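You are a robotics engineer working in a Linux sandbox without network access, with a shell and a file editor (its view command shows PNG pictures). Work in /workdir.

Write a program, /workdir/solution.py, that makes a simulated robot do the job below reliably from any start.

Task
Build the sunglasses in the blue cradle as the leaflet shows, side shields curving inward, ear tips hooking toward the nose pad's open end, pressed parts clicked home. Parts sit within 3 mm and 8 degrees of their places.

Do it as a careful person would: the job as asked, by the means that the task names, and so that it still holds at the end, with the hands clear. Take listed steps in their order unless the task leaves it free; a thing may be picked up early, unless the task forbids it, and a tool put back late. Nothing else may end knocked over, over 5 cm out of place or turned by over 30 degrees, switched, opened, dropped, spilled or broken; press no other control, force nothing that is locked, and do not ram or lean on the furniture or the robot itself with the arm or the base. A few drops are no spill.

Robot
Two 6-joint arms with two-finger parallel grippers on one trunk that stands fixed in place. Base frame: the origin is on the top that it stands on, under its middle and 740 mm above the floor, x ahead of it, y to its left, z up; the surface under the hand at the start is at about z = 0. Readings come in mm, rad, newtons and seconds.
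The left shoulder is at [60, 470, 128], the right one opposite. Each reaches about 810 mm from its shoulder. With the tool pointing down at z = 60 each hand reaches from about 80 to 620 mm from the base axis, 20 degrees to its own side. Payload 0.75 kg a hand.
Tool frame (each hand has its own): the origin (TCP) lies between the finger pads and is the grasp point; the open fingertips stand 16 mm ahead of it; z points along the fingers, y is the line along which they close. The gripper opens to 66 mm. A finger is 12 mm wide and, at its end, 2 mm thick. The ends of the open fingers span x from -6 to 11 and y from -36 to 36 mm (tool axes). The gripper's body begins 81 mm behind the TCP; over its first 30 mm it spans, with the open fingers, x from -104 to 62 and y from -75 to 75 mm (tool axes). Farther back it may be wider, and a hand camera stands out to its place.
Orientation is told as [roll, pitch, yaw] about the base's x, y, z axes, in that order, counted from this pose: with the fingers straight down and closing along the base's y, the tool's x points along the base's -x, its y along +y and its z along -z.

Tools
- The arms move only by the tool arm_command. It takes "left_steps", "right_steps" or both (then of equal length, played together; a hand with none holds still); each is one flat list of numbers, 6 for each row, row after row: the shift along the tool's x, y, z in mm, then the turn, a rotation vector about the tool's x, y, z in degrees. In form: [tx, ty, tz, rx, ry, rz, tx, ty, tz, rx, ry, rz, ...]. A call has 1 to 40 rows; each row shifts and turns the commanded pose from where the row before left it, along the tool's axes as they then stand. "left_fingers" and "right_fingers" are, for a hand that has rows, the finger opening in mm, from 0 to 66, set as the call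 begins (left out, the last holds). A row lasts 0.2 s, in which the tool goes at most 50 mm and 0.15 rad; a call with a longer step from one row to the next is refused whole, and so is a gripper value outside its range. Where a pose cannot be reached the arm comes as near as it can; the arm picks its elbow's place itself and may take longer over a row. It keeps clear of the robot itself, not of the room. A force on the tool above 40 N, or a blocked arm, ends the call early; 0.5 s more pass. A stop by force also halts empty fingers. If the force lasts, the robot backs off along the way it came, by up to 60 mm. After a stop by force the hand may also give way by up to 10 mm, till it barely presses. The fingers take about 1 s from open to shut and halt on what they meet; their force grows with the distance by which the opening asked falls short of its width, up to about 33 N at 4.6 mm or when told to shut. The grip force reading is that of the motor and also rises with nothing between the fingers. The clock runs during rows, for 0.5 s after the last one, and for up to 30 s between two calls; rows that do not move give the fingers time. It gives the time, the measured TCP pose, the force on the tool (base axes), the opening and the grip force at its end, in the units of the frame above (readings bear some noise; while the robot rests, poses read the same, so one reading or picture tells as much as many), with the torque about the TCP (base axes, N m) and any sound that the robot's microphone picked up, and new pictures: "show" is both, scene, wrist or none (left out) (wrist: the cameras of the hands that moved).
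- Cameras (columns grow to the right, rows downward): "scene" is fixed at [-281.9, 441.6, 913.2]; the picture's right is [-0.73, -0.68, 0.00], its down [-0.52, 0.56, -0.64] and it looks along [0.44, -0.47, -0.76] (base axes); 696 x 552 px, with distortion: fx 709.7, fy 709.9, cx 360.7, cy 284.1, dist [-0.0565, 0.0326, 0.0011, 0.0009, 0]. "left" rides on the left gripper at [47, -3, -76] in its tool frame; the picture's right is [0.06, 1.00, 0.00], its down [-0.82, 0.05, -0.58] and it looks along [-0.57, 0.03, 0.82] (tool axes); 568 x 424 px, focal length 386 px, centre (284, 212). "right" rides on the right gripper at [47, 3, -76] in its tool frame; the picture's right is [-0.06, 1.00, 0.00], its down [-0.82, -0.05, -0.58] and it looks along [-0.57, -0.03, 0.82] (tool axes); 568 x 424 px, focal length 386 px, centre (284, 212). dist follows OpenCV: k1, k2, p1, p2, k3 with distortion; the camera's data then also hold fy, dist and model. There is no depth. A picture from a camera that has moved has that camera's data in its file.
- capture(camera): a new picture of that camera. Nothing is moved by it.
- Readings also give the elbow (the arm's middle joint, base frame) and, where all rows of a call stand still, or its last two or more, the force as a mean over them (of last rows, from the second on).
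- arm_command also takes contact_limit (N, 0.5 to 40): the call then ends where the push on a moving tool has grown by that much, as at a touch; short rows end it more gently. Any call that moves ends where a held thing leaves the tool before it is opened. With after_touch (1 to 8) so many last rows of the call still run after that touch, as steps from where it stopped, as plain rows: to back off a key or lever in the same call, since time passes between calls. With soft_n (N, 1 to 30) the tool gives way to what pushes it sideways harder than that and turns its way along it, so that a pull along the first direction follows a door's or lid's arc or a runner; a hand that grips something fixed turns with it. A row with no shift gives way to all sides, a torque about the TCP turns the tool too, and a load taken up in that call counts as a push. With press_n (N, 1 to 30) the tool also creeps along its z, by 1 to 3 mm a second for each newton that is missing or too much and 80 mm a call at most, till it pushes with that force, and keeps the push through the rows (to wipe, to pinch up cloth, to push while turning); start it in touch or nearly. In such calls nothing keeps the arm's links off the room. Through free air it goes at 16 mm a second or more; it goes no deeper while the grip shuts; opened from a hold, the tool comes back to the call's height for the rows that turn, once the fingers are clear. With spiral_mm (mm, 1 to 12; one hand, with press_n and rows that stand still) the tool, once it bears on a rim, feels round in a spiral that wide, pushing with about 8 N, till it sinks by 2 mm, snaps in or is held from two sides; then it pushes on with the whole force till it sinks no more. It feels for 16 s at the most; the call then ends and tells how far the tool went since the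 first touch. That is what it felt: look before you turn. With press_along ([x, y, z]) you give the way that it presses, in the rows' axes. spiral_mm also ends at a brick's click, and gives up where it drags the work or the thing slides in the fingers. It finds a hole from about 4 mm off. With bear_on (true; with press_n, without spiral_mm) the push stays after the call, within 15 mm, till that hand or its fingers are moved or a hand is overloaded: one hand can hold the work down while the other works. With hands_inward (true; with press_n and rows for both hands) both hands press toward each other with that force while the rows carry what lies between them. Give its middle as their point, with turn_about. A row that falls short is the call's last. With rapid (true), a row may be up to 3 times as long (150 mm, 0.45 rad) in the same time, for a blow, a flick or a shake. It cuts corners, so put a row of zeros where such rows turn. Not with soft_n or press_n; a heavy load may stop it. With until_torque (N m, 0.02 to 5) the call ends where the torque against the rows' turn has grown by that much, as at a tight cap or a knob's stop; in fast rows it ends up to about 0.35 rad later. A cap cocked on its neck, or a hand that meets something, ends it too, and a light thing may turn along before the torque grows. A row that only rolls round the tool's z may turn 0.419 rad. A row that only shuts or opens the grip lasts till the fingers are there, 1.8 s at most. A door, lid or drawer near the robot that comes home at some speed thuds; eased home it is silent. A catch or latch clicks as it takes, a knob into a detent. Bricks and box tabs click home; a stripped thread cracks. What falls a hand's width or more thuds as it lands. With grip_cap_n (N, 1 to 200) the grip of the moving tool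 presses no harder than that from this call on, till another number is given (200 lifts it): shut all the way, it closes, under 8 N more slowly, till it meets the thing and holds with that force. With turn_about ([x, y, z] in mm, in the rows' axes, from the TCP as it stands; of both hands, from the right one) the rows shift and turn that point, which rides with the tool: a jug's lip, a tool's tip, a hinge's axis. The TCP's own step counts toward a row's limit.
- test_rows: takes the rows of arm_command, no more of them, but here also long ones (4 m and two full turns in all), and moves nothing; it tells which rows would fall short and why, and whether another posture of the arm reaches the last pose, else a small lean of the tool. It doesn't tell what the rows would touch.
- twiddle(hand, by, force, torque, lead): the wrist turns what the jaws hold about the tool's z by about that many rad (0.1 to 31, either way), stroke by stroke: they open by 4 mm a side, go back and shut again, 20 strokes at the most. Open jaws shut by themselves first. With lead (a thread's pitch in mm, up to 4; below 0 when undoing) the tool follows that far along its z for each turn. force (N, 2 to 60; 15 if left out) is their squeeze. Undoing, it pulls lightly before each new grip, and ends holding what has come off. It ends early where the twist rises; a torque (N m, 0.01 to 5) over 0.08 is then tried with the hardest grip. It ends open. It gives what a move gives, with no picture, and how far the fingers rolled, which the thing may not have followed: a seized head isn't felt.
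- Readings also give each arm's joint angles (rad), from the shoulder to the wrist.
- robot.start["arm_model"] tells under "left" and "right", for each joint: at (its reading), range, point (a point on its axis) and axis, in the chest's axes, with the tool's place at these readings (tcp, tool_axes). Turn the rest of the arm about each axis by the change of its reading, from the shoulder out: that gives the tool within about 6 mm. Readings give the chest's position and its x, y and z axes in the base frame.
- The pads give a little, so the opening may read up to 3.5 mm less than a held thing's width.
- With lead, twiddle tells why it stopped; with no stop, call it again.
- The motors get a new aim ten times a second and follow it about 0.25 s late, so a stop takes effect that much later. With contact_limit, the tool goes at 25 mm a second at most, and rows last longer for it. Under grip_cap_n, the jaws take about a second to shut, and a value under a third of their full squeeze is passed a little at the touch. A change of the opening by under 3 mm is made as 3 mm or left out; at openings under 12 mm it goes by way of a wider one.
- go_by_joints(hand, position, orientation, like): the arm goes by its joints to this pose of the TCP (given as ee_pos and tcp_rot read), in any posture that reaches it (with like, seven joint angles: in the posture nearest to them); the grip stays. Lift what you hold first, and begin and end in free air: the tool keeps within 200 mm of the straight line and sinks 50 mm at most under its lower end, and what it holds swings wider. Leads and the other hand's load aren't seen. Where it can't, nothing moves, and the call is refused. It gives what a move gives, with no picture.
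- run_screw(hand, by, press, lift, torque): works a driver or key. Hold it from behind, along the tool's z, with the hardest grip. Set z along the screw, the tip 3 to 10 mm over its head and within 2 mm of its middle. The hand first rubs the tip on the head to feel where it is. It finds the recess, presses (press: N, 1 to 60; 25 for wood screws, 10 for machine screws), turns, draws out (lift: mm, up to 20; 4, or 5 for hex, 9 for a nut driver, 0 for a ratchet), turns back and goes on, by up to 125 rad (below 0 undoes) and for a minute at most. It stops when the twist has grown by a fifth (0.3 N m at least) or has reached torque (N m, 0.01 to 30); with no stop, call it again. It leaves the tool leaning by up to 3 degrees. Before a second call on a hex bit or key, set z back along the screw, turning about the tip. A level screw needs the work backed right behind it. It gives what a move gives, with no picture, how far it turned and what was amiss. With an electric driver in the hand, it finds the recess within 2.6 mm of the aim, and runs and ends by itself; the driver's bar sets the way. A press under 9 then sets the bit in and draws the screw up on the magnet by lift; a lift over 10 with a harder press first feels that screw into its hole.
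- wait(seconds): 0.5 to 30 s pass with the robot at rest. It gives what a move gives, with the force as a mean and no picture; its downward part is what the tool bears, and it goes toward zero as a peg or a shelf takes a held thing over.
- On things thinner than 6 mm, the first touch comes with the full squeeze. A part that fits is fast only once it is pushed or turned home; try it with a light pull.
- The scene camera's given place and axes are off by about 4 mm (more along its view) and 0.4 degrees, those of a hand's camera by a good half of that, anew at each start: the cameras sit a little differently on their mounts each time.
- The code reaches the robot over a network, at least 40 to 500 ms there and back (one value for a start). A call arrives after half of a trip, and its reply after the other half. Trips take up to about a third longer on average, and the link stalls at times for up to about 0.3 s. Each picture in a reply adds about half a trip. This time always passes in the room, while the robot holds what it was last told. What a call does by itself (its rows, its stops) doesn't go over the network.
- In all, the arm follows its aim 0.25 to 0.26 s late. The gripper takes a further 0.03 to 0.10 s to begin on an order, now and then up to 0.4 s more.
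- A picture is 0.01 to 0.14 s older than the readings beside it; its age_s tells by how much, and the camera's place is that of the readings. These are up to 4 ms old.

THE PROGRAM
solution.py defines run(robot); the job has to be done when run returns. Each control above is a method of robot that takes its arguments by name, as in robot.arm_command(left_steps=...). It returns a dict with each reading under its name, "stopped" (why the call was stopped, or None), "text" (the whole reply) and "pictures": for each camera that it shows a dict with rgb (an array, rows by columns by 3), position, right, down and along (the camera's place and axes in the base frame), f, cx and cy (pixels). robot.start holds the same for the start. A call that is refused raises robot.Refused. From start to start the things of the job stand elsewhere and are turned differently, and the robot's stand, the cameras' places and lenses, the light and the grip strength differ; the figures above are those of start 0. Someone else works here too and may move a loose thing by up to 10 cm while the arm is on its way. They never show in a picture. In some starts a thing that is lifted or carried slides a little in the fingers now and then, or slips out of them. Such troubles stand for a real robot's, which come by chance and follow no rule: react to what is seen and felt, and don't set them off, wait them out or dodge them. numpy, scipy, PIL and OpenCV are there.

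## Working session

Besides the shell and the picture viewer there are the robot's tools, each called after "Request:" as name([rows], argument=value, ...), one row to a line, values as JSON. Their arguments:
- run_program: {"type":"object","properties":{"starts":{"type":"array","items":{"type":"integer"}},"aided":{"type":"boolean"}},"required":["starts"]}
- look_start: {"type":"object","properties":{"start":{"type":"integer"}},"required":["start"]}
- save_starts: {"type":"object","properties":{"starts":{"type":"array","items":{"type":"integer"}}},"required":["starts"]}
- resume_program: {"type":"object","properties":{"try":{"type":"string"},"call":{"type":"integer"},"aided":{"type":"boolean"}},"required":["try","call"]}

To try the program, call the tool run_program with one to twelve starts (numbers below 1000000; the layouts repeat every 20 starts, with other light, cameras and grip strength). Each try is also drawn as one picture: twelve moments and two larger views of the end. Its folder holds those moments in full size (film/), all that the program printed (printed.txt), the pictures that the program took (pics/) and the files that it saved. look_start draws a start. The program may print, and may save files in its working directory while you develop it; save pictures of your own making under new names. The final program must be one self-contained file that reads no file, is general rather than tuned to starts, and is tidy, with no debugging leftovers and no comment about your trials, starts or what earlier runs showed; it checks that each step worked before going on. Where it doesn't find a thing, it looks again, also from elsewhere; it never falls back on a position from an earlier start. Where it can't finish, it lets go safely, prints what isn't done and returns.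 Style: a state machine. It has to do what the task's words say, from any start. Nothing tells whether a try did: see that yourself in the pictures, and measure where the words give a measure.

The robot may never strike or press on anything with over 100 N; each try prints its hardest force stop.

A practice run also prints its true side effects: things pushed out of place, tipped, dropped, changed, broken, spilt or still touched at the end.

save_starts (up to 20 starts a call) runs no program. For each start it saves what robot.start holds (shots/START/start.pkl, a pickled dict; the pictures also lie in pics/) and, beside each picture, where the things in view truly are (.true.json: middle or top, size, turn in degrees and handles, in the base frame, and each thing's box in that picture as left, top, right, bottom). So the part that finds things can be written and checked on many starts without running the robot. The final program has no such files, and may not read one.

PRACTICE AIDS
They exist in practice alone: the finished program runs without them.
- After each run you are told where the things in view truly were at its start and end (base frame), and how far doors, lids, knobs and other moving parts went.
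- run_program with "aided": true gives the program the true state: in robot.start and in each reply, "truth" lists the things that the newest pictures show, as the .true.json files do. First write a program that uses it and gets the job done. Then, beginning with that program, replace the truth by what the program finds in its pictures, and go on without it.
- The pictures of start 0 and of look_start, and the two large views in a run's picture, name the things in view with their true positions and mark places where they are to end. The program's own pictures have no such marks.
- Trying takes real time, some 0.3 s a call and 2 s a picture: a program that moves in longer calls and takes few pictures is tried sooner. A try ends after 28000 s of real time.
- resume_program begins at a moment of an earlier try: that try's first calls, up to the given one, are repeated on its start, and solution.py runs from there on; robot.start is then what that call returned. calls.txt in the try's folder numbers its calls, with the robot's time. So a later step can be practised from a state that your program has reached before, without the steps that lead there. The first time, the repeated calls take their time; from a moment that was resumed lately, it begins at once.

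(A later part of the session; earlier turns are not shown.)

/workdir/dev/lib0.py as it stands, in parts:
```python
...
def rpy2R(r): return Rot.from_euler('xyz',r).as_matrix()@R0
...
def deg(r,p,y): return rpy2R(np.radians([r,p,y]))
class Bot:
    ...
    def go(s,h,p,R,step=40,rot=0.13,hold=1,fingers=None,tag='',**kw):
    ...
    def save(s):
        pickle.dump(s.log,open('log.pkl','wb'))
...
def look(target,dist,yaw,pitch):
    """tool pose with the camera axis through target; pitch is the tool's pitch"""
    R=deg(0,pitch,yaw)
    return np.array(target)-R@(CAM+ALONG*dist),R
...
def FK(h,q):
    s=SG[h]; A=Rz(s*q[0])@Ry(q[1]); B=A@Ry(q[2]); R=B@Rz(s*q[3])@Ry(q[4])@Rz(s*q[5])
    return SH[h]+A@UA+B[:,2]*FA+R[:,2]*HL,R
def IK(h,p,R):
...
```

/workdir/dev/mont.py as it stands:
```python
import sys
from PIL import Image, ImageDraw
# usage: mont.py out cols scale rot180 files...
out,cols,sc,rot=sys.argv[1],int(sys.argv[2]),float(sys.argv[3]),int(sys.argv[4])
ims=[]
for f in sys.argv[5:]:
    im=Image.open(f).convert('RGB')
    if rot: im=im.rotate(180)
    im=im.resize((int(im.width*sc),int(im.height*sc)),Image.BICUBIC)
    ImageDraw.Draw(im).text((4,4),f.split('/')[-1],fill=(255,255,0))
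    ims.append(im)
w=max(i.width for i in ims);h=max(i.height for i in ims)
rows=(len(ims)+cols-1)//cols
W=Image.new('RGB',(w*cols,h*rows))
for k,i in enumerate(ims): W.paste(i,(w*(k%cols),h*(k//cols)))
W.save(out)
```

View /tmp/a.png

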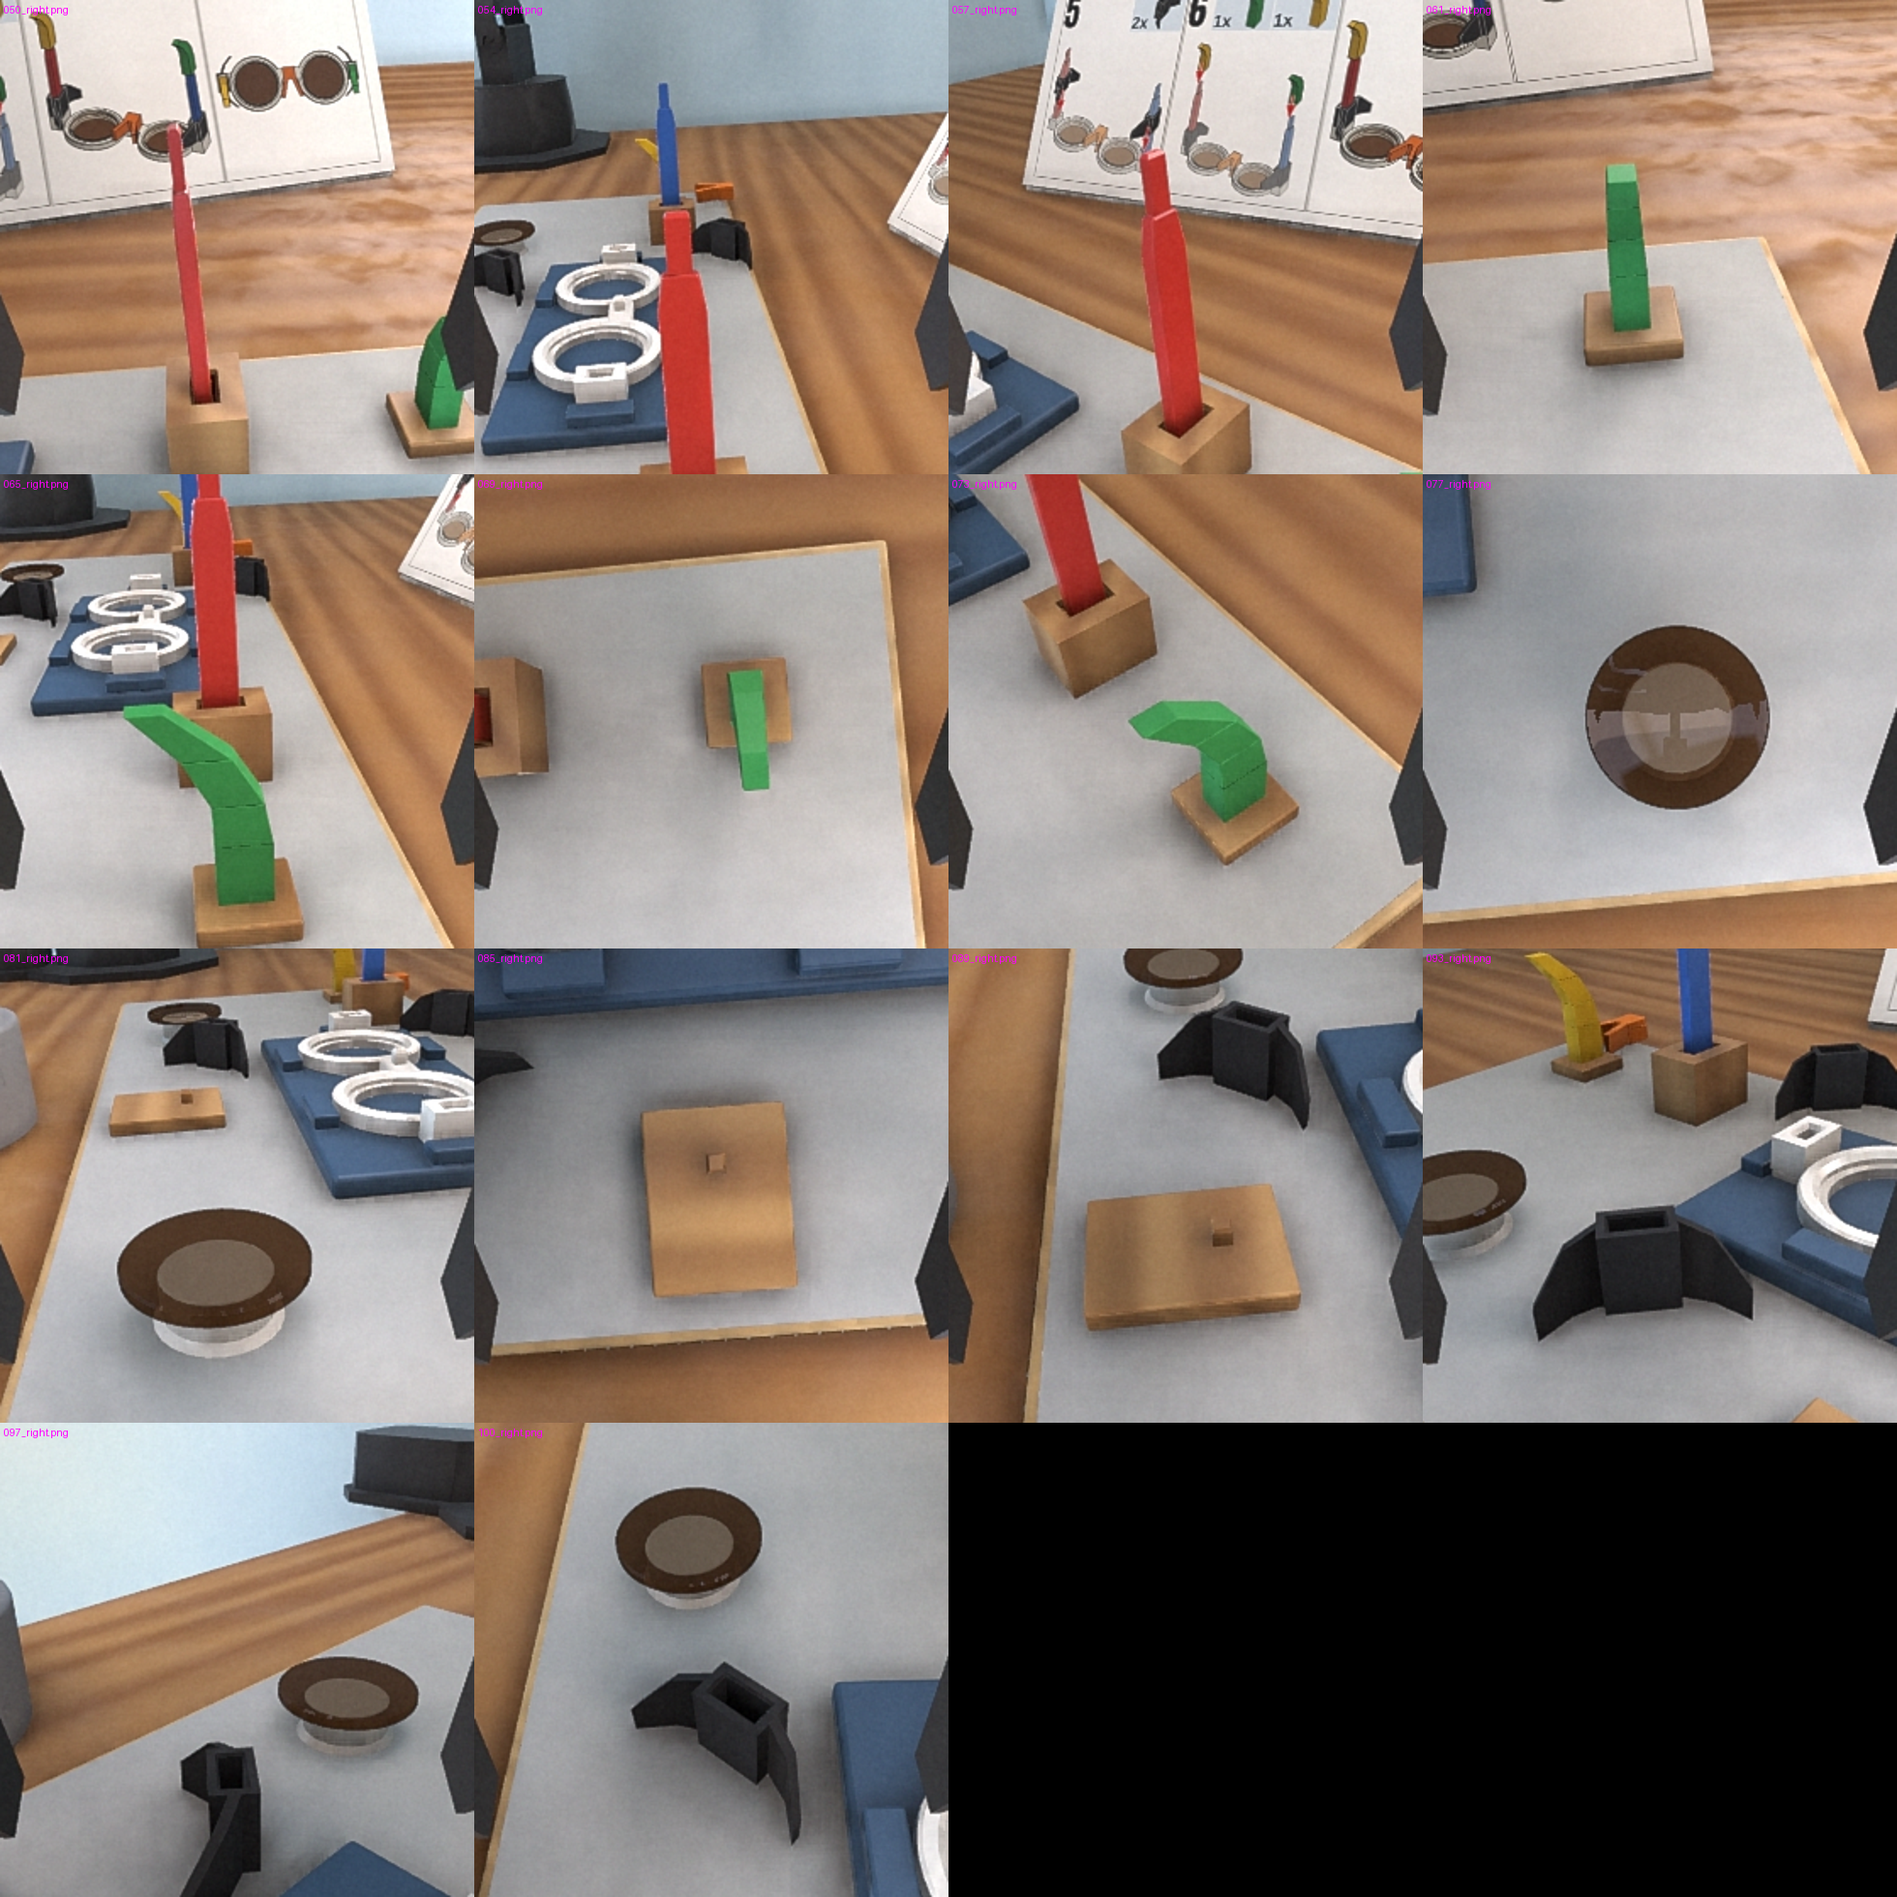

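View /tmp/b.png

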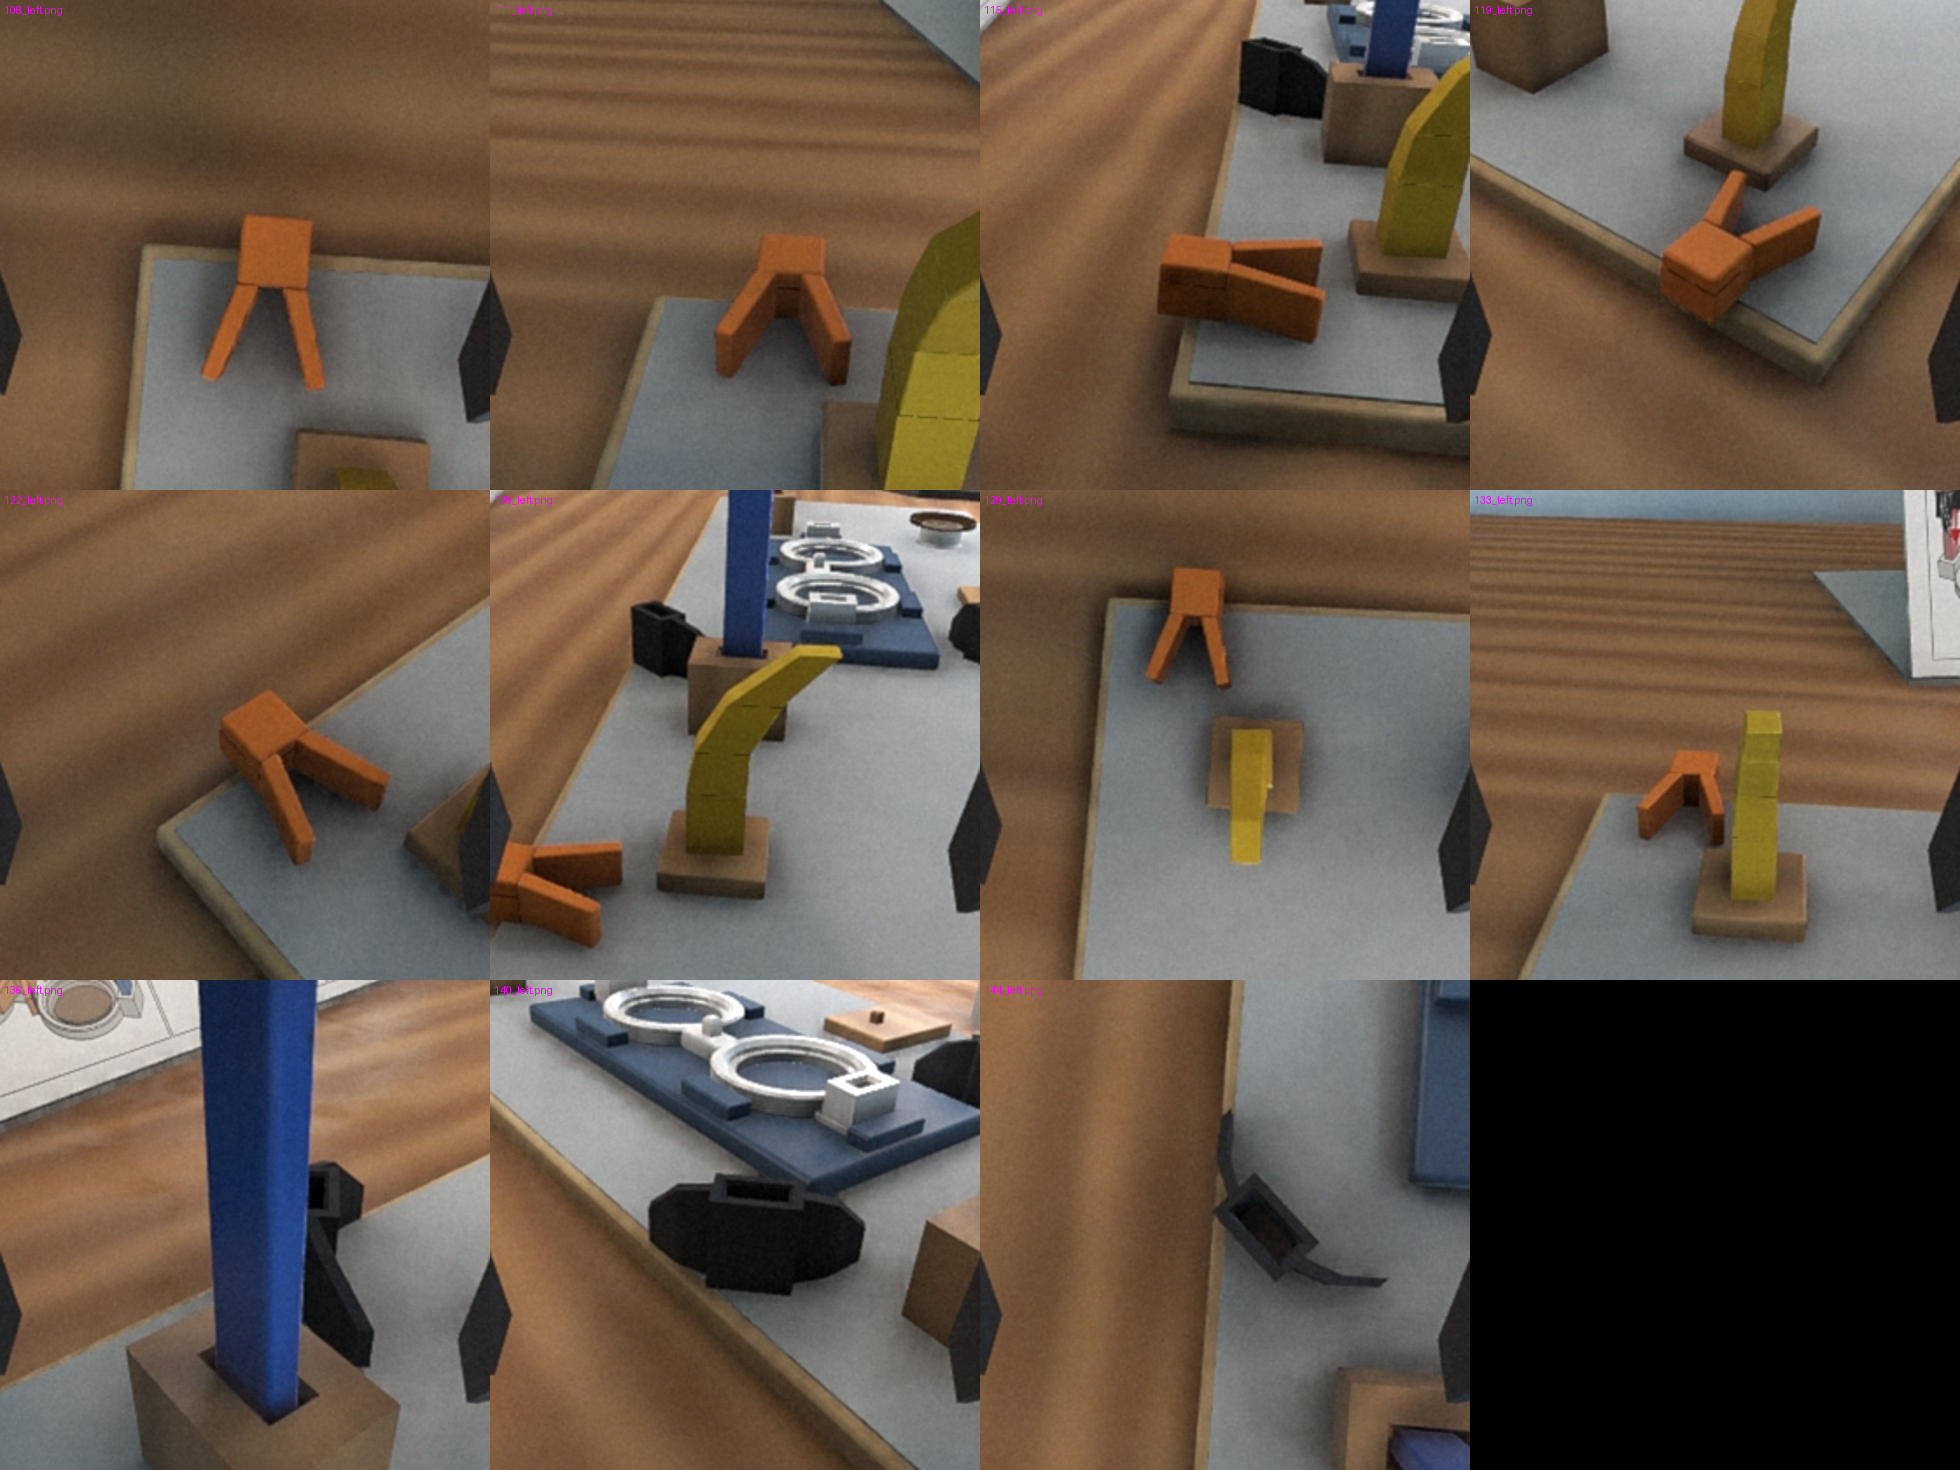

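```bash
cd /workdir; cat dev/lib0.py > solution.py; cat >> solution.py <<'EOF'
def run(robot):
    b=Bot(robot)
    H=('right','left')
    P={'right':([200,-130,170],deg(0,0,0)),'left':([200,200,170],deg(0,0,-60))}
    for h in H: b.go(h,*P[h])
    q0={h:IK(h,*P[h]) for h in H}
    amp=np.array([.03,.03,.04,.04,.04,.05])
    tri=list(np.arange(0,1.01,.125))+list(np.arange(.875,-1.01,-.125))+list(np.arange(-.875,1.01,.125))
    seq=[t*amp for t in tri]
    rng=np.random.default_rng(0)
    seq+=[rng.uniform(-1,1,6)*amp for i in range(30)]
    data=[]
    for k,dq in enumerate(seq):
        a={}
        for h in H:
            p,R=FK(h,q0[h]+dq)
            rows=b.rows(h,p,R,step=1000,rot=10)
            a[h+'_steps']=[v/2 for v in rows]*2
            p0,Ra=b.cmd[h]
            rv=Rot.from_matrix(Ra.T@R).as_rotvec()
            a[h+'_steps']=list(Ra.T@(p-p0)/2)+list(np.degrees(rv/2))+list((Ra@Rot.from_rotvec(rv/2).as_matrix()).T@(p-p0)/2)+list(np.degrees(rv/2))
            a[h+'_steps']=[float(v) for v in a[h+'_steps']]
            b.cmd[h]=(p,R)
        r=robot.arm_command(**a); b.last=r
        r2=robot.wait(seconds=1.0) if k%4==0 else None
        data.append(({h:q0[h]+dq for h in H},r,r2))
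    pickle.dump(data,open('fric.pkl','wb'))
    # fingers against the board
    h='right'
    b.go('left',[250,300,200],deg(0,0,0))
    b.go(h,[150,-170,160],deg(0,30,0))
    b.go(h,[140,-200,80],deg(0,30,0))
    for g in (66,50,35,20,10,0):
        b.go(h,*b.cmd[h],hold=6,fingers=g,show='wrist',tag=f'fing {g}')
    b.go(h,[150,-170,160],deg(0,30,0))
    b.go(h,[230,-60,190],deg(0,0,0))
    for yawr,g in ((0,0),(90,0),(90,66),(135,30),(45,30)):
        b.go(h,[230,-60,190],deg(0,0,yawr),fingers=g,hold=4)
        p,R=look([230,-60,215],230,-90,-50)
        b.go('left',p,R,show='wrist',tag=f'side {yawr} {g}')
    b.save()
EOF
```

```text
(no output)
```

Request:
run_program(starts=[0], aided=true)

```text
start 0: the program ran to its end; ended at 170 s after 112 calls; force stops 0; side effects: none; picture: runs/005_start0/film.png
truly, at the start (base frame, mm): black side shield middle [132.0, 35.0, 20.0], turned 50.0 degrees; black side shield middle [261.0, 64.0, 20.0], turned 47.0 degrees; brown lens middle [120.0, 100.0, 23.0], turned -90.0 degrees; red temple arm middle [230.0, -163.0, 59.0], turned -90.0 degrees; yellow ear tip middle [222.0, 175.0, 39.0], turned -90.0 degrees; brown lens middle [120.0, -160.0, 23.0], turned -90.0 degrees; blue temple arm middle [230.0, 107.0, 59.0], turned -90.0 degrees; green ear tip middle [222.0, -235.0, 39.0], turned -90.0 degrees; orange nose pad middle [265.0, 193.0, 14.0], turned -91.0 degrees; white frame front middle [195.0, -30.0, 24.0], turned -90.0 degrees; sunglasses board middle [175.0, -30.0, 17.0], turned -90.0 degrees; sunglasses leaflet middle [514.0, -69.0, 133.0], turned -79.0 degrees
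truly, at the end (base frame, mm): black side shield middle [132.0, 35.0, 20.0], turned 50.0 degrees; black side shield middle [261.0, 64.0, 20.0], turned 47.0 degrees; brown lens middle [120.0, 100.0, 23.0], turned -90.0 degrees; red temple arm middle [230.0, -163.0, 59.0], turned -90.0 degrees; yellow ear tip middle [222.0, 175.0, 39.0], turned -90.0 degrees; brown lens middle [120.0, -160.0, 23.0], turned -90.0 degrees; blue temple arm middle [230.0, 107.0, 59.0], turned -90.0 degrees; green ear tip middle [222.0, -235.0, 39.0], turned -90.0 degrees; orange nose pad middle [265.0, 193.0, 14.0], turned -91.0 degrees; white frame front middle [195.0, -30.0, 24.0], turned -90.0 degrees; sunglasses board middle [175.0, -30.0, 17.0], turned -90.0 degrees; sunglasses leaflet middle [514.0, -69.0, 133.0], turned -79.0 degrees
 rot err [ 0.15 -0.38  0.03] F [5.8, 10.7, 0.0] gap 65.9 stop None t 125.3
 right cmd [ 140 -200   80] err [1.8 4.2 5.5] rot err [ 0.95 -0.6  -0.08] F [1.4, -0.2, 5.0] gap 65.9 stop None t 126.8
fing 66 right cmd [ 140. -200.   80.] err [1.7 4.  5.2] rot err [ 0.9  -0.6  -0.11] F [0.0, -0.2, 4.4] gap 65.9 stop None t 129.1
fing 50 right cmd [ 140. -200.   80.] err [1.3 3.9 4.3] rot err [ 0.8  -0.37  0.06] F [-2.9, -2.8, 2.2] gap 49.9 stop None t 131.5
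fing 35 right cmd [ 140. -200.   80.] err [1.4 3.5 4. ] rot err [ 0.7  -0.37  0.12] F [0.5, 1.2, 1.8] gap 35.1 stop None t 134.0
fing 20 right cmd [ 140. -200.   80.] err [1.3 3.4 3.9] rot err [ 0.8  -0.37  0.12] F [-1.3, -0.5, 1.3] gap 19.9 stop None t 136.5
fing 10 right cmd [ 140. -200.   80.] err [1.3 3.4 3.9] rot err [ 0.8  -0.37  0.23] F [-2.0, -1.2, 1.1] gap 10.1 stop None t 139.0
fing 0 right cmd [ 140. -200.   80.] err [1.3 3.4 3.8] rot err [ 0.6  -0.38 -0.23] F [0.9, -0.3, 0.6] gap 0.0 stop None t 141.5
 right cmd [ 150 -170  160] err [ 0.8  0.7 -2.5] rot err [-0.25  0.08 -0.43] F [-0.1, 0.5, -6.5] gap 0.0 stop None t 143.2
 right cmd [230 -60 190] err [-1.  -4.1  1.5] rot err [0.52 0.   0.  ] F [-4.1, -11.5, -3.8] gap 0.0 stop None t 145.2
 right cmd [230 -60 190] err [-0.8 -3.9  1.6] rot err [0.57 0.   0.  ] F [-4.4, -10.2, -3.6] gap 0.0 stop None t 146.9
side 0 0 left cmd [230.   80.3 223. ] err [-3.1  2.9 -5.7] rot err [ 1.06 -0.53 -0.38] F [-6.3, 8.6, -1.4] gap 65.9 stop None t 150.7
 right cmd [230 -60 190] err [-0.7 -1.6  1.9] rot err [ 0.4  -0.29 -0.39] F [-3.0, -6.4, -2.8] gap 0.0 stop None t 154.9
side 90 0 left cmd [230.   80.3 223. ] err [-2.1  2.1 -4.9] rot err [ 0.89 -0.53 -0.38] F [-3.2, 4.5, -1.0] gap 65.9 stop None t 156.1
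 right cmd [230 -60 190] err [-0.6 -1.3  2. ] rot err [ 0.4  -0.29  0.01] F [-2.5, -6.2, -1.8] gap 65.5 stop None t 158.8
side 90 66 left cmd [230.   80.3 223. ] err [-2.   1.8 -4.1] rot err [ 0.78 -0.6  -0.29] F [-3.7, 2.9, -0.6] gap 65.9 stop None t 159.9
 right cmd [230 -60 190] err [-0.1 -1.4  2.5] rot err [ 0.45 -0.28 -0.18] F [-3.4, -6.9, -2.6] gap 29.6 stop None t 163.0
side 135 30 left cmd [230.   80.3 223. ] err [-1.7  1.5 -3.8] rot err [ 0.78 -0.6  -0.29] F [-2.8, 2.9, -0.3] gap 65.9 stop None t 164.2
 right cmd [230 -60 190] err [-0.3 -1.2  1.6] rot err [ 0.28 -0.28  0.09] F [-0.3, -1.0, -0.9] gap 29.6 stop None t 168.5
side 45 30 left cmd [230.   80.3 223. ] err [-1.5  1.3 -3.5] rot err [ 0.78 -0.6  -0.29] F [-2.7, 2.4, 0.1] gap 65.9 stop None t 169.6
```

```bash
cd /workdir; cat > /tmp/t.py <<'EOF'
import sys; sys.path.insert(0,'dev')
from lib0 import *
np.set_printoptions(precision=1,suppress=True,linewidth=170,formatter={'float':lambda v:f'{v:6.1f}'})
D=pickle.load(open('runs/005_start0/fric.pkl','rb'))
for h in ('right','left'):
  q0=D[0][0][h]
  for k,(qc,r,r2) in enumerate(D):
    if h=='left' and k>26: break
    q=IK(h,r[h+'_ee_pos'],rpy2R(r[h+'_tcp_rot']))
    s=''
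    if r2: s=str((IK(h,r2[h+'_ee_pos'],rpy2R(r2[h+'_tcp_rot']))-q)*1000)
    print(k,(qc[h]-q0)*1000,'err',(q-qc[h])*1000,s, r['time_s'])
EOF
python3 /tmp/t.py; cd runs/005_start0; python3 /workdir/dev/mont.py /tmp/a.png 4 0.87 1 $(ls pics/*.png | sed -n 4,20p)
```

```text
0 [   0.0    0.0    0.0    0.0    0.0    0.0] err [  -4.4    3.3    4.3    1.0    0.3   -6.6] [   0.1   -0.5    0.3    0.0    0.2    0.1] 5.9
1 [   3.7    3.8    5.0    5.0    5.0    6.3] err [  -2.1   -0.9    0.2   -4.0   -5.1   -6.8]  8.9
2 [   7.5    7.5   10.0   10.0   10.0   12.5] err [  -2.4   -5.2    1.9   -4.6   -4.9    0.5]  10.0
3 [  11.2   11.2   15.0   15.0   15.0   18.8] err [  -3.5   -8.9    0.7   -2.2   -7.7   -4.6]  11.4
4 [  15.0   15.0   20.0   20.0   20.0   25.0] err [   1.3  -11.5    0.4   -5.1   -3.2    6.0] [  -0.4    0.4   -1.1    3.7    2.1   -3.1] 12.7
5 [  18.8   18.8   25.0   25.0   25.0   31.2] err [   0.5  -12.6    0.3   -5.9   -6.7   -0.4]  15.7
6 [  22.5   22.5   30.0   30.0   30.0   37.5] err [  -0.2  -12.1   -2.4   -7.2   -5.8    6.4]  16.8
7 [  26.3   26.2   35.0   35.0   35.0   43.7] err [  -1.1  -14.4    1.5   -4.0   -7.8    1.7]  17.9
8 [  30.0   30.0   40.0   40.0   40.0   50.0] err [  -0.3  -14.1   -0.2   -7.6  -10.5    1.3] [   0.6    0.3    0.7   -0.6    0.8    0.6] 19.1
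9 [  26.3   26.2   35.0   35.0   35.0   43.7] err [   1.6   -9.5    5.2   -1.4   -5.1    3.4]  22.1
10 [  22.5   22.5   30.0   30.0   30.0   37.5] err [   1.5   -6.1   10.2   -0.0   -1.9    8.5]  23.3
11 [  18.8   18.8   25.0   25.0   25.0   31.2] err [   3.3   -2.4   11.9   -0.7   -1.3    2.4]  24.4
12 [  15.0   15.0   20.0   20.0   20.0   25.0] err [   2.5    0.9   16.2    1.7   -6.4    3.9] [   0.1   -0.1   -1.7   -0.6    0.5    0.3] 25.6
13 [  11.2   11.2   15.0   15.0   15.0   18.8] err [   5.0    3.9   13.5   -1.5   -3.3    8.0]  28.5
14 [   7.5    7.5   10.0   10.0   10.0   12.5] err [   2.9    7.0   12.4    1.9   -0.3   -0.0]  29.7
15 [   3.7    3.8    5.0    5.0    5.0    6.3] err [   1.7    6.8   15.1    3.5   -5.4    2.3]  30.8
16 [   0.0    0.0    0.0    0.0    0.0    0.0] err [   5.9    6.1   14.5   -3.4   -6.9    8.6] [  -0.0    0.4   -2.2    0.0    1.8   -0.1] 32.0
17 [  -3.7   -3.8   -5.0   -5.0   -5.0   -6.3] err [   2.0    4.5   12.9    0.1   -2.4    6.4]  34.9
18 [  -7.5   -7.5  -10.0  -10.0  -10.0  -12.5] err [  -0.0    6.6   12.9   -0.0    0.5   -2.2]  36.1
19 [ -11.2  -11.2  -15.0  -15.0  -15.0  -18.8] err [   3.3    5.3   16.5    0.9   -1.7    6.3]  37.3
20 [ -15.0  -15.0  -20.0  -20.0  -20.0  -25.0] err [   2.4    4.5   15.6    3.4   -0.5    8.2] [   0.3   -0.1   -1.8   -1.1   -0.7    0.5] 38.4
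21 [ -18.8  -18.8  -25.0  -25.0  -25.0  -31.2] err [   1.4    4.1   14.9    5.5   -4.9   -0.3]  41.3
22 [ -22.5  -22.5  -30.0  -30.0  -30.0  -37.5] err [   6.0    4.8   17.8   -2.3   -6.0    6.7]  42.5
23 [ -26.3  -26.2  -35.0  -35.0  -35.0  -43.7] err [   4.5    8.0   13.6    2.7   -2.6    7.2]  43.7
24 [ -30.0  -30.0  -40.0  -40.0  -40.0  -50.0] err [   6.2    5.9   13.7   -2.2   -2.1    3.2] [  -0.6   -0.4   -2.5    1.0    1.0   -1.0] 45.0
25 [ -26.3  -26.2  -35.0  -35.0  -35.0  -43.7] err [   1.5    1.4    8.4   -4.2   -8.6    2.5]  48.1
26 [ -22.5  -22.5  -30.0  -30.0  -30.0  -37.5] err [   0.6   -3.2    6.5   -8.2  -10.9   -2.8]  49.2
27 [ -18.8  -18.8  -25.0  -25.0  -25.0  -31.2] err [  -2.6   -7.5    3.8   -5.3  -10.1    1.4]  50.4
28 [ -15.0  -15.0  -20.0  -20.0  -20.0  -25.0] err [  -2.5  -12.1    9.1   -1.5  -14.8   -2.0] [   1.1    0.0    1.6   -0.9    0.2    1.4] 51.6
29 [ -11.2  -11.2  -15.0  -15.0  -15.0  -18.8] err [  -2.0  -14.4   12.2   -2.2  -17.4   -4.2]  54.5
30 [  -7.5   -7.5  -10.0  -10.0  -10.0  -12.5] err [  -1.0  -17.3    7.3   -8.0  -10.3    2.7]  55.6
31 [  -3.7   -3.8   -5.0   -5.0   -5.0   -6.3] err [  -3.0  -16.1    4.3   -4.7  -11.0   -1.1]  56.8
32 [   0.0    0.0    0.0    0.0    0.0    0.0] err [  -1.5  -16.6    7.2   -8.4  -12.4   -2.1] [  -0.4    0.8    0.4    3.8    0.4   -1.1] 58.1
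33 [   3.7    3.8    5.0    5.0    5.0    6.3] err [   1.3  -11.9    2.1   -5.0   -9.3    4.8]  61.0
34 [   7.5    7.5   10.0   10.0   10.0   12.5] err [   2.4   -8.2   -2.0   -8.7  -12.5    2.1]  62.2
35 [  11.2   11.2   15.0   15.0   15.0   18.8] err [  -1.6  -11.9    4.6   -2.9  -17.6    2.5]  63.4
36 [  15.0   15.0   20.0   20.0   20.0   25.0] err [   2.8  -13.7    3.5   -6.7  -14.3    1.9] [  -0.5   -0.2    1.6    0.9   -1.1   -0.7] 64.5
37 [  18.8   18.8   25.0   25.0   25.0   31.2] err [   1.6  -14.2    3.9   -2.8  -10.9    1.1]  67.6
38 [  22.5   22.5   30.0   30.0   30.0   37.5] err [   1.0  -14.5    1.9   -6.4  -11.2   -2.6]  68.8
39 [  26.3   26.2   35.0   35.0   35.0   43.7] err [   1.6  -14.0    2.1   -4.6  -12.4    4.6]  70.0
40 [  30.0   30.0   40.0   40.0   40.0   50.0] err [   0.8  -13.9    1.0   -6.6  -11.6    2.1] [  -0.4    0.9    0.7    1.5    0.0   -0.9] 71.2
41 [   8.2  -13.8  -36.7  -38.7   25.1   41.3] err [   2.4    7.2   17.9    7.4   -5.6    0.5]  74.1
42 [   6.4   13.8    3.5   34.8   25.3  -49.7] err [   4.5  -13.2   -0.6   -3.6   -4.6    5.9]  75.2
43 [  21.4  -28.0   18.4  -25.9   29.1    4.1] err [  -3.8    8.8    0.2    5.4  -10.8   -3.7]  76.4
44 [ -12.0   -4.6  -37.7  -30.1   13.6   14.7] err [  -0.8  -13.7   13.7    1.5   -3.0   -2.4] [   0.5    0.0   -2.0   -2.3   -0.9    5.8] 77.6
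45 [   6.9   -7.0   39.8   38.5   14.8   15.0] err [  -1.9  -11.1    2.0   -5.1   -6.7    4.2]  80.6
46 [  11.3   -6.7  -29.2   17.7    2.0  -19.0] err [  -0.6  -10.9   10.2   -0.7    0.4    4.0]  81.9
47 [  -0.8   23.4   34.7  -11.4    5.7  -17.8] err [  -0.3  -17.9    5.5    2.8   -7.0   -0.8]  83.1
48 [   5.7   -9.7   -8.7   31.2  -21.8   12.3] err [  -1.4    2.5   20.2   -3.0   -5.8   -4.4] [   1.3    0.4   -4.6    0.2    1.0   -0.7] 84.2
49 [ -25.0   20.0   23.0  -20.9   30.1  -44.1] err [   2.2  -13.6   -1.0    5.1   -8.2    3.2]  87.2
50 [  -9.8  -21.0   -4.0   23.7  -21.5  -44.8] err [   0.5    9.8    9.3   -8.6    0.0    2.6]  88.4
51 [  -5.7  -18.1  -32.7    6.4  -16.1   17.2] err [  -3.7    6.4    9.1    2.3   -3.2   -2.5]  89.8
52 [ -18.0   26.5  -10.8  -31.6   10.3   42.7] err [  -0.0  -16.5   -4.9    5.2   -3.6   -4.9] [   0.2    0.6    0.7   -2.3    2.3    5.7] 91.0
53 [  -3.6   27.3   -0.0   -6.0    9.6   49.5] err [  -1.2  -15.0    0.1   -4.7   -1.3    3.7]  93.8
54 [  26.9   -2.4   20.6   -0.2    2.3   28.6] err [  -4.4    5.4    0.4   -5.2    1.6   -0.1]  95.0
55 [  -5.1   14.1   16.9   34.6  -30.8   22.9] err [   1.2  -11.5    4.4   -4.7   -2.2   -1.9]  96.2
56 [  25.6   28.1  -38.8   29.1   38.5   45.7] err [  -5.2  -17.9   18.0    1.0  -12.8   -5.3] [   0.3    0.7   -1.9   -0.0    1.2    0.3] 97.3
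57 [ -21.1   28.4   31.2   25.8   -1.6  -26.8] err [   4.4  -17.1    3.9    0.2   -2.4   11.1]  100.3
58 [  18.1   25.4  -18.7    3.1   -4.6   43.1] err [  -3.7  -14.9   12.3    7.0   -3.4   -7.6]  101.5
59 [ -27.6   13.9    9.1  -37.7   17.5  -48.4] err [   2.5   -2.1   -0.1    2.1   -8.4    4.5]  102.7
60 [  15.5    0.8   34.3  -34.7   27.3  -43.3] err [  -2.5    7.2   -1.3   -2.4   -6.9   -0.2] [   0.1   -1.4    1.8    0.0   -0.4    0.1] 103.9
61 [  -9.3   -4.2   37.3    5.0  -19.3  -25.8] err [  -0.9    5.4    3.0   -6.1    2.5   -1.3]  106.8
62 [  23.3  -16.4  -30.0  -16.9    6.9    5.4] err [  -3.1    3.4   16.5   -0.2   -7.7   -1.5]  107.9
63 [  18.6    3.6  -16.9   -7.0   25.4   12.7] err [   2.1  -17.4    6.4   -7.2  -12.0    0.3]  109.1
64 [  27.5   -7.8    4.2    7.5   27.9  -35.5] err [  -4.8   -5.3    6.4   -5.2  -13.3    3.7] [   0.8    0.4   -0.1   -0.8    1.6    0.9] 110.2
65 [  -5.6   24.6  -36.6   25.8   -6.8   33.0] err [   1.0  -17.9   17.0   -3.6   -4.2   -6.5]  113.2
66 [ -29.4   -8.1  -33.7   12.2  -18.1   20.3] err [   5.2   10.7    7.3    0.4    3.8    5.3]  114.3
67 [  26.6  -22.4   29.2  -35.2   -9.5   -7.0] err [   4.4   12.8   -8.1    1.5   -5.7   13.8]  115.5
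68 [  -0.7   28.6   22.1  -15.3  -18.4   36.3] err [   5.8   -8.9    0.2   -4.8    3.3   -0.7] [  -0.2   -0.4    1.2    0.2   -3.8    2.8] 116.8
69 [  22.9    0.6  -12.5   39.6  -14.7  -31.7] err [  -1.9    5.8   13.7   -3.6   -3.7    4.9]  119.8
70 [  22.8   18.7   13.4   36.7   34.1   24.8] err [   0.6  -14.1    0.0   -0.6  -13.1    1.4]  120.9
0 [   0.0    0.0    0.0    0.0    0.0    0.0] err [   9.3    2.1  -11.3  -12.2   10.9   10.0] [   0.0    0.1    0.3   -0.0   -0.3    0.0] 5.9
1 [   3.7    3.8    5.0    5.0    5.0    6.2] err [   8.2    0.1   -9.6  -16.7    5.4    4.3]  8.9
2 [   7.5    7.5   10.0   10.0   10.0   12.5] err [   6.5   -1.7   -6.6  -15.8    0.3    9.9]  10.0
3 [  11.2   11.3   15.0   15.0   15.0   18.8] err [   6.4   -1.4   -5.4  -10.5   -0.7    5.1]  11.4
4 [  15.0   15.0   20.0   20.0   20.0   25.0] err [   6.0   -5.4   -0.2  -16.3   -4.5    9.4] [   0.2    0.8    0.6    0.2    0.6    0.2] 12.7
5 [  18.8   18.7   25.0   25.0   25.0   31.2] err [   7.6    0.2   -3.7  -12.4   -3.0    6.7]  15.7
6 [  22.5   22.5   30.0   30.0   30.0   37.5] err [   3.1   -3.5   -1.5  -16.3   -6.4    4.4]  16.8
7 [  26.3   26.2   35.0   35.0   35.0   43.8] err [   4.2   -0.6   -5.8  -17.6   -4.1    1.4]  17.9
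8 [  30.0   30.0   40.0   40.0   40.0   50.0] err [   5.1   -3.5   -1.1  -13.0   -7.6    5.9] [   0.1   -0.2    1.3    0.1   -0.1    0.1] 19.1
9 [  26.3   26.2   35.0   35.0   35.0   43.8] err [   9.9    0.5    5.2   -9.4   -1.1   15.4]  22.1
10 [  22.5   22.5   30.0   30.0   30.0   37.5] err [  11.0    4.0    9.1  -13.1    2.2   11.6]  23.3
11 [  18.8   18.7   25.0   25.0   25.0   31.2] err [   5.9    7.3   10.8   -7.8    1.0    9.1]  24.4
12 [  15.0   15.0   20.0   20.0   20.0   25.0] err [   4.5   11.3    8.8  -11.7    4.5    4.9] [  -0.6   -0.5   -0.4   -1.4   -4.0   -0.3] 25.6
13 [  11.2   11.3   15.0   15.0   15.0   18.8] err [   7.0   13.9    9.7   -7.6    4.8   10.1]  28.5
14 [   7.5    7.5   10.0   10.0   10.0   12.5] err [   7.2   15.5   13.4   -8.1    2.6    6.9]  29.7
15 [   3.7    3.8    5.0    5.0    5.0    6.2] err [  10.0   17.7    9.9   -7.0    5.9   13.1]  30.8
16 [   0.0    0.0    0.0    0.0    0.0    0.0] err [   6.6   14.6   11.0   -7.9   -1.1    8.5] [  -0.2   -0.7   -0.6   -0.1   -0.6   -0.2] 32.0
17 [  -3.7   -3.8   -5.0   -5.0   -5.0   -6.2] err [   8.1   15.5   12.4  -12.6    2.7   12.6]  34.9
18 [  -7.5   -7.5  -10.0  -10.0  -10.0  -12.5] err [   8.5   14.6   15.5  -11.3    3.3    7.4]  36.1
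19 [ -11.2  -11.3  -15.0  -15.0  -15.0  -18.8] err [   7.9   15.8   13.5   -9.9    3.8   12.2]  37.3
20 [ -15.0  -15.0  -20.0  -20.0  -20.0  -25.0] err [   6.1    9.4   12.5   -7.3    0.7    2.6] [  -1.0   -1.3    0.4   -0.0   -1.1    0.1] 38.4
21 [ -18.8  -18.7  -25.0  -25.0  -25.0  -31.2] err [   6.8   11.7   14.2  -11.5    3.5    7.0]  41.3
22 [ -22.5  -22.5  -30.0  -30.0  -30.0  -37.5] err [   7.0    9.3   18.3   -9.7   -0.6   10.8]  42.5
23 [ -26.3  -26.2  -35.0  -35.0  -35.0  -43.8] err [   8.4   14.0   12.4  -13.4    5.1    9.9]  43.7
24 [ -30.0  -30.0  -40.0  -40.0  -40.0  -50.0] err [   4.3   11.1   16.0   -7.5    4.6    4.3] [   1.0   -2.6   -0.4   -1.9   -3.1   -1.3] 45.0
25 [ -26.3  -26.2  -35.0  -35.0  -35.0  -43.8] err [   1.8    3.5   11.2  -12.9   -2.5    3.5]  48.1
26 [ -22.5  -22.5  -30.0  -30.0  -30.0  -37.5] err [  -1.3    0.0    6.4  -12.9   -8.0   -2.4]  49.2
```

View /tmp/a.png

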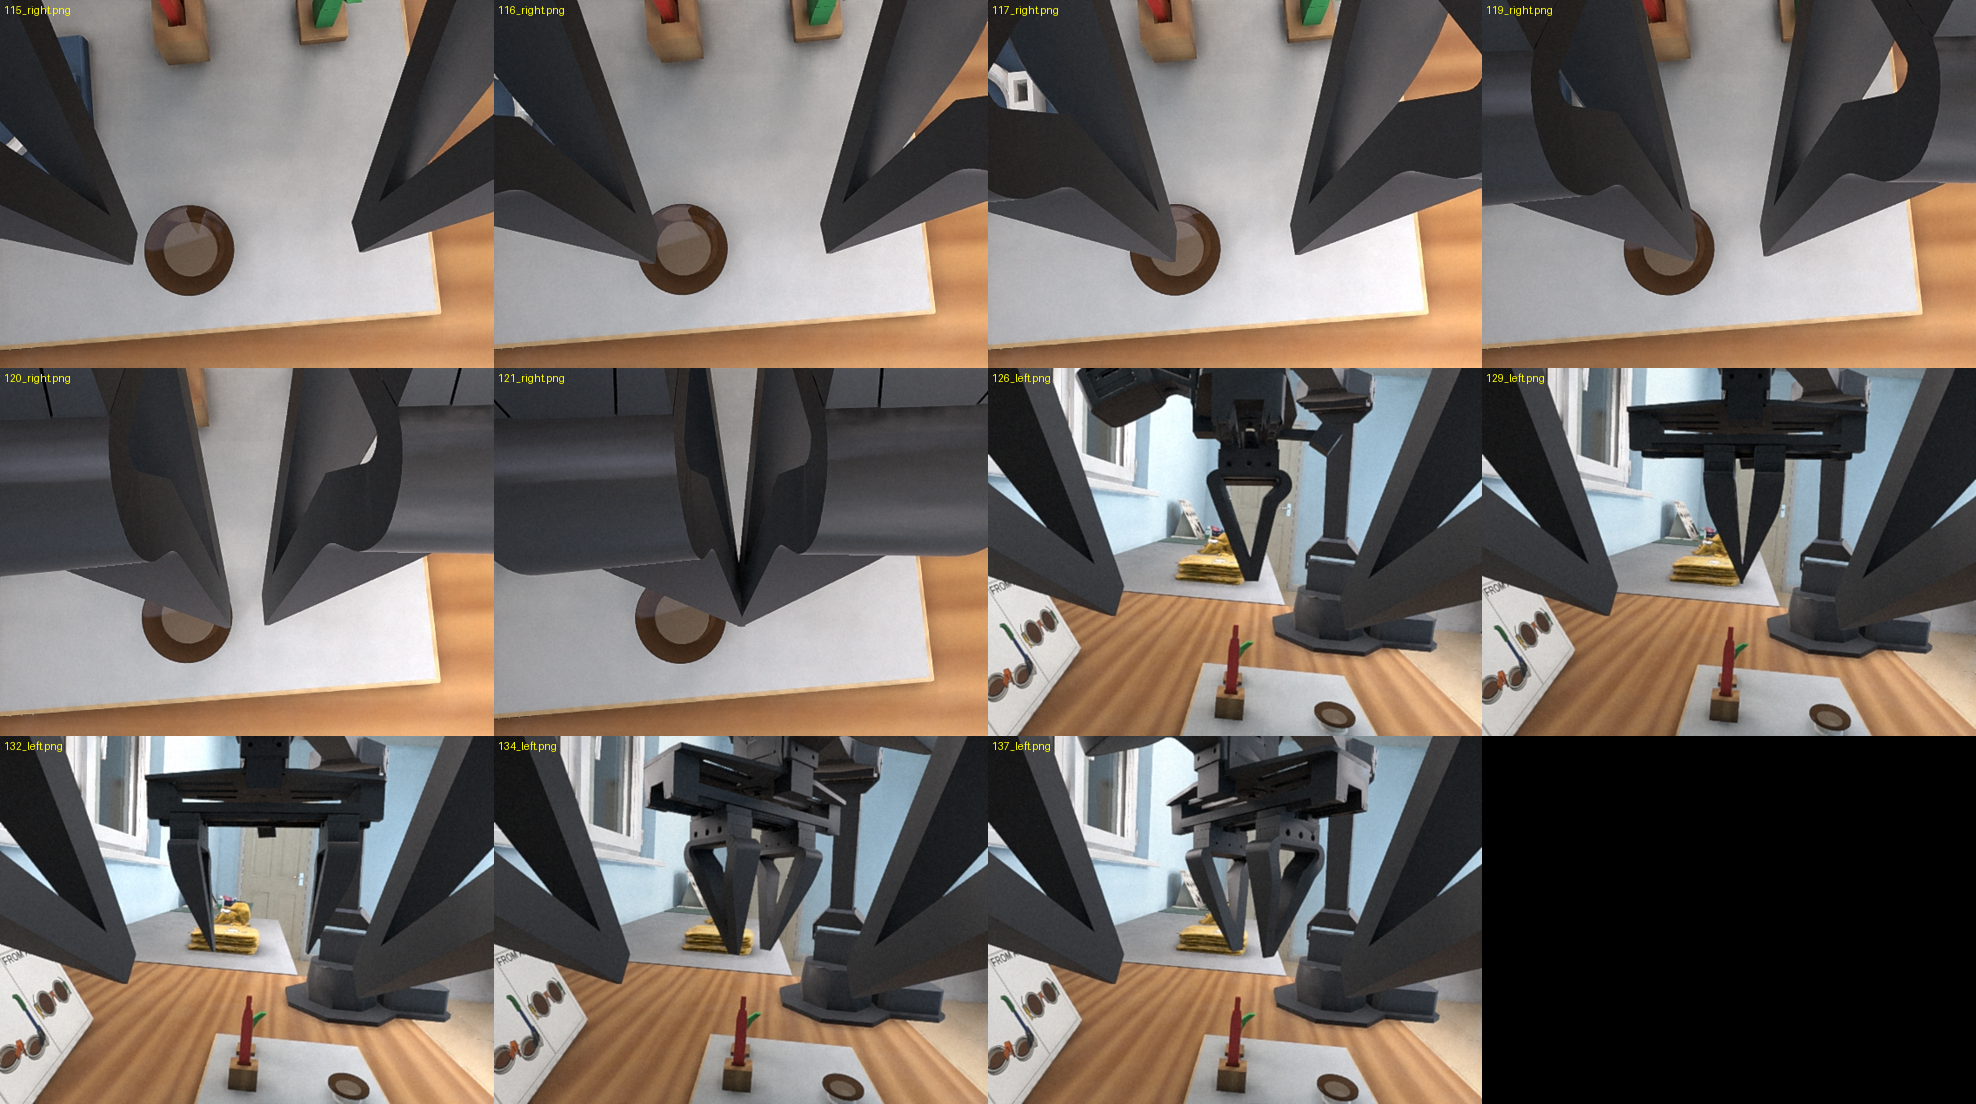

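```bash
cd /workdir; cat dev/lib0.py > solution.py; cat >> solution.py <<'EOF'
def run(robot):
    b=Bot(robot)
    h='right'
    b.go(h,[200,-90,170],deg(0,0,0))
    data=[]
    def step(tag,d,n=1,hold=0,**kw):
        p,R=b.cmd[h]
        r=robot.arm_command(right_steps=([float(v) for v in R.T@np.array(d)/n]+[0,0,0])*n+[0]*6*hold,**kw)
        b.cmd[h]=(p+d,R); data.append((tag,b.cmd[h],r))
    for i in range(8): data.append(('wait',b.cmd[h],robot.wait(seconds=0.5)))
    for i in range(10): step('zero',[0,0,0])
    for i in range(10): step('tiny',[0,0,-0.05])
    for i in range(16): step('half',[0,0,-1.])
    for i in range(8): step('slow',[0,0,-2.],n=8)
    for i in range(8): step('hold',[0,0,-2.],n=1,hold=6)
    for i in range(8): step('contact',[0,0,-2.],n=1,contact_limit=20)
    for i in range(16): step('x',[0.5,0,0])
    for i in range(16): step('y',[0,0.5,0])
    pickle.dump(data,open('fric.pkl','wb'))
EOF
```

```text
(no output)
```

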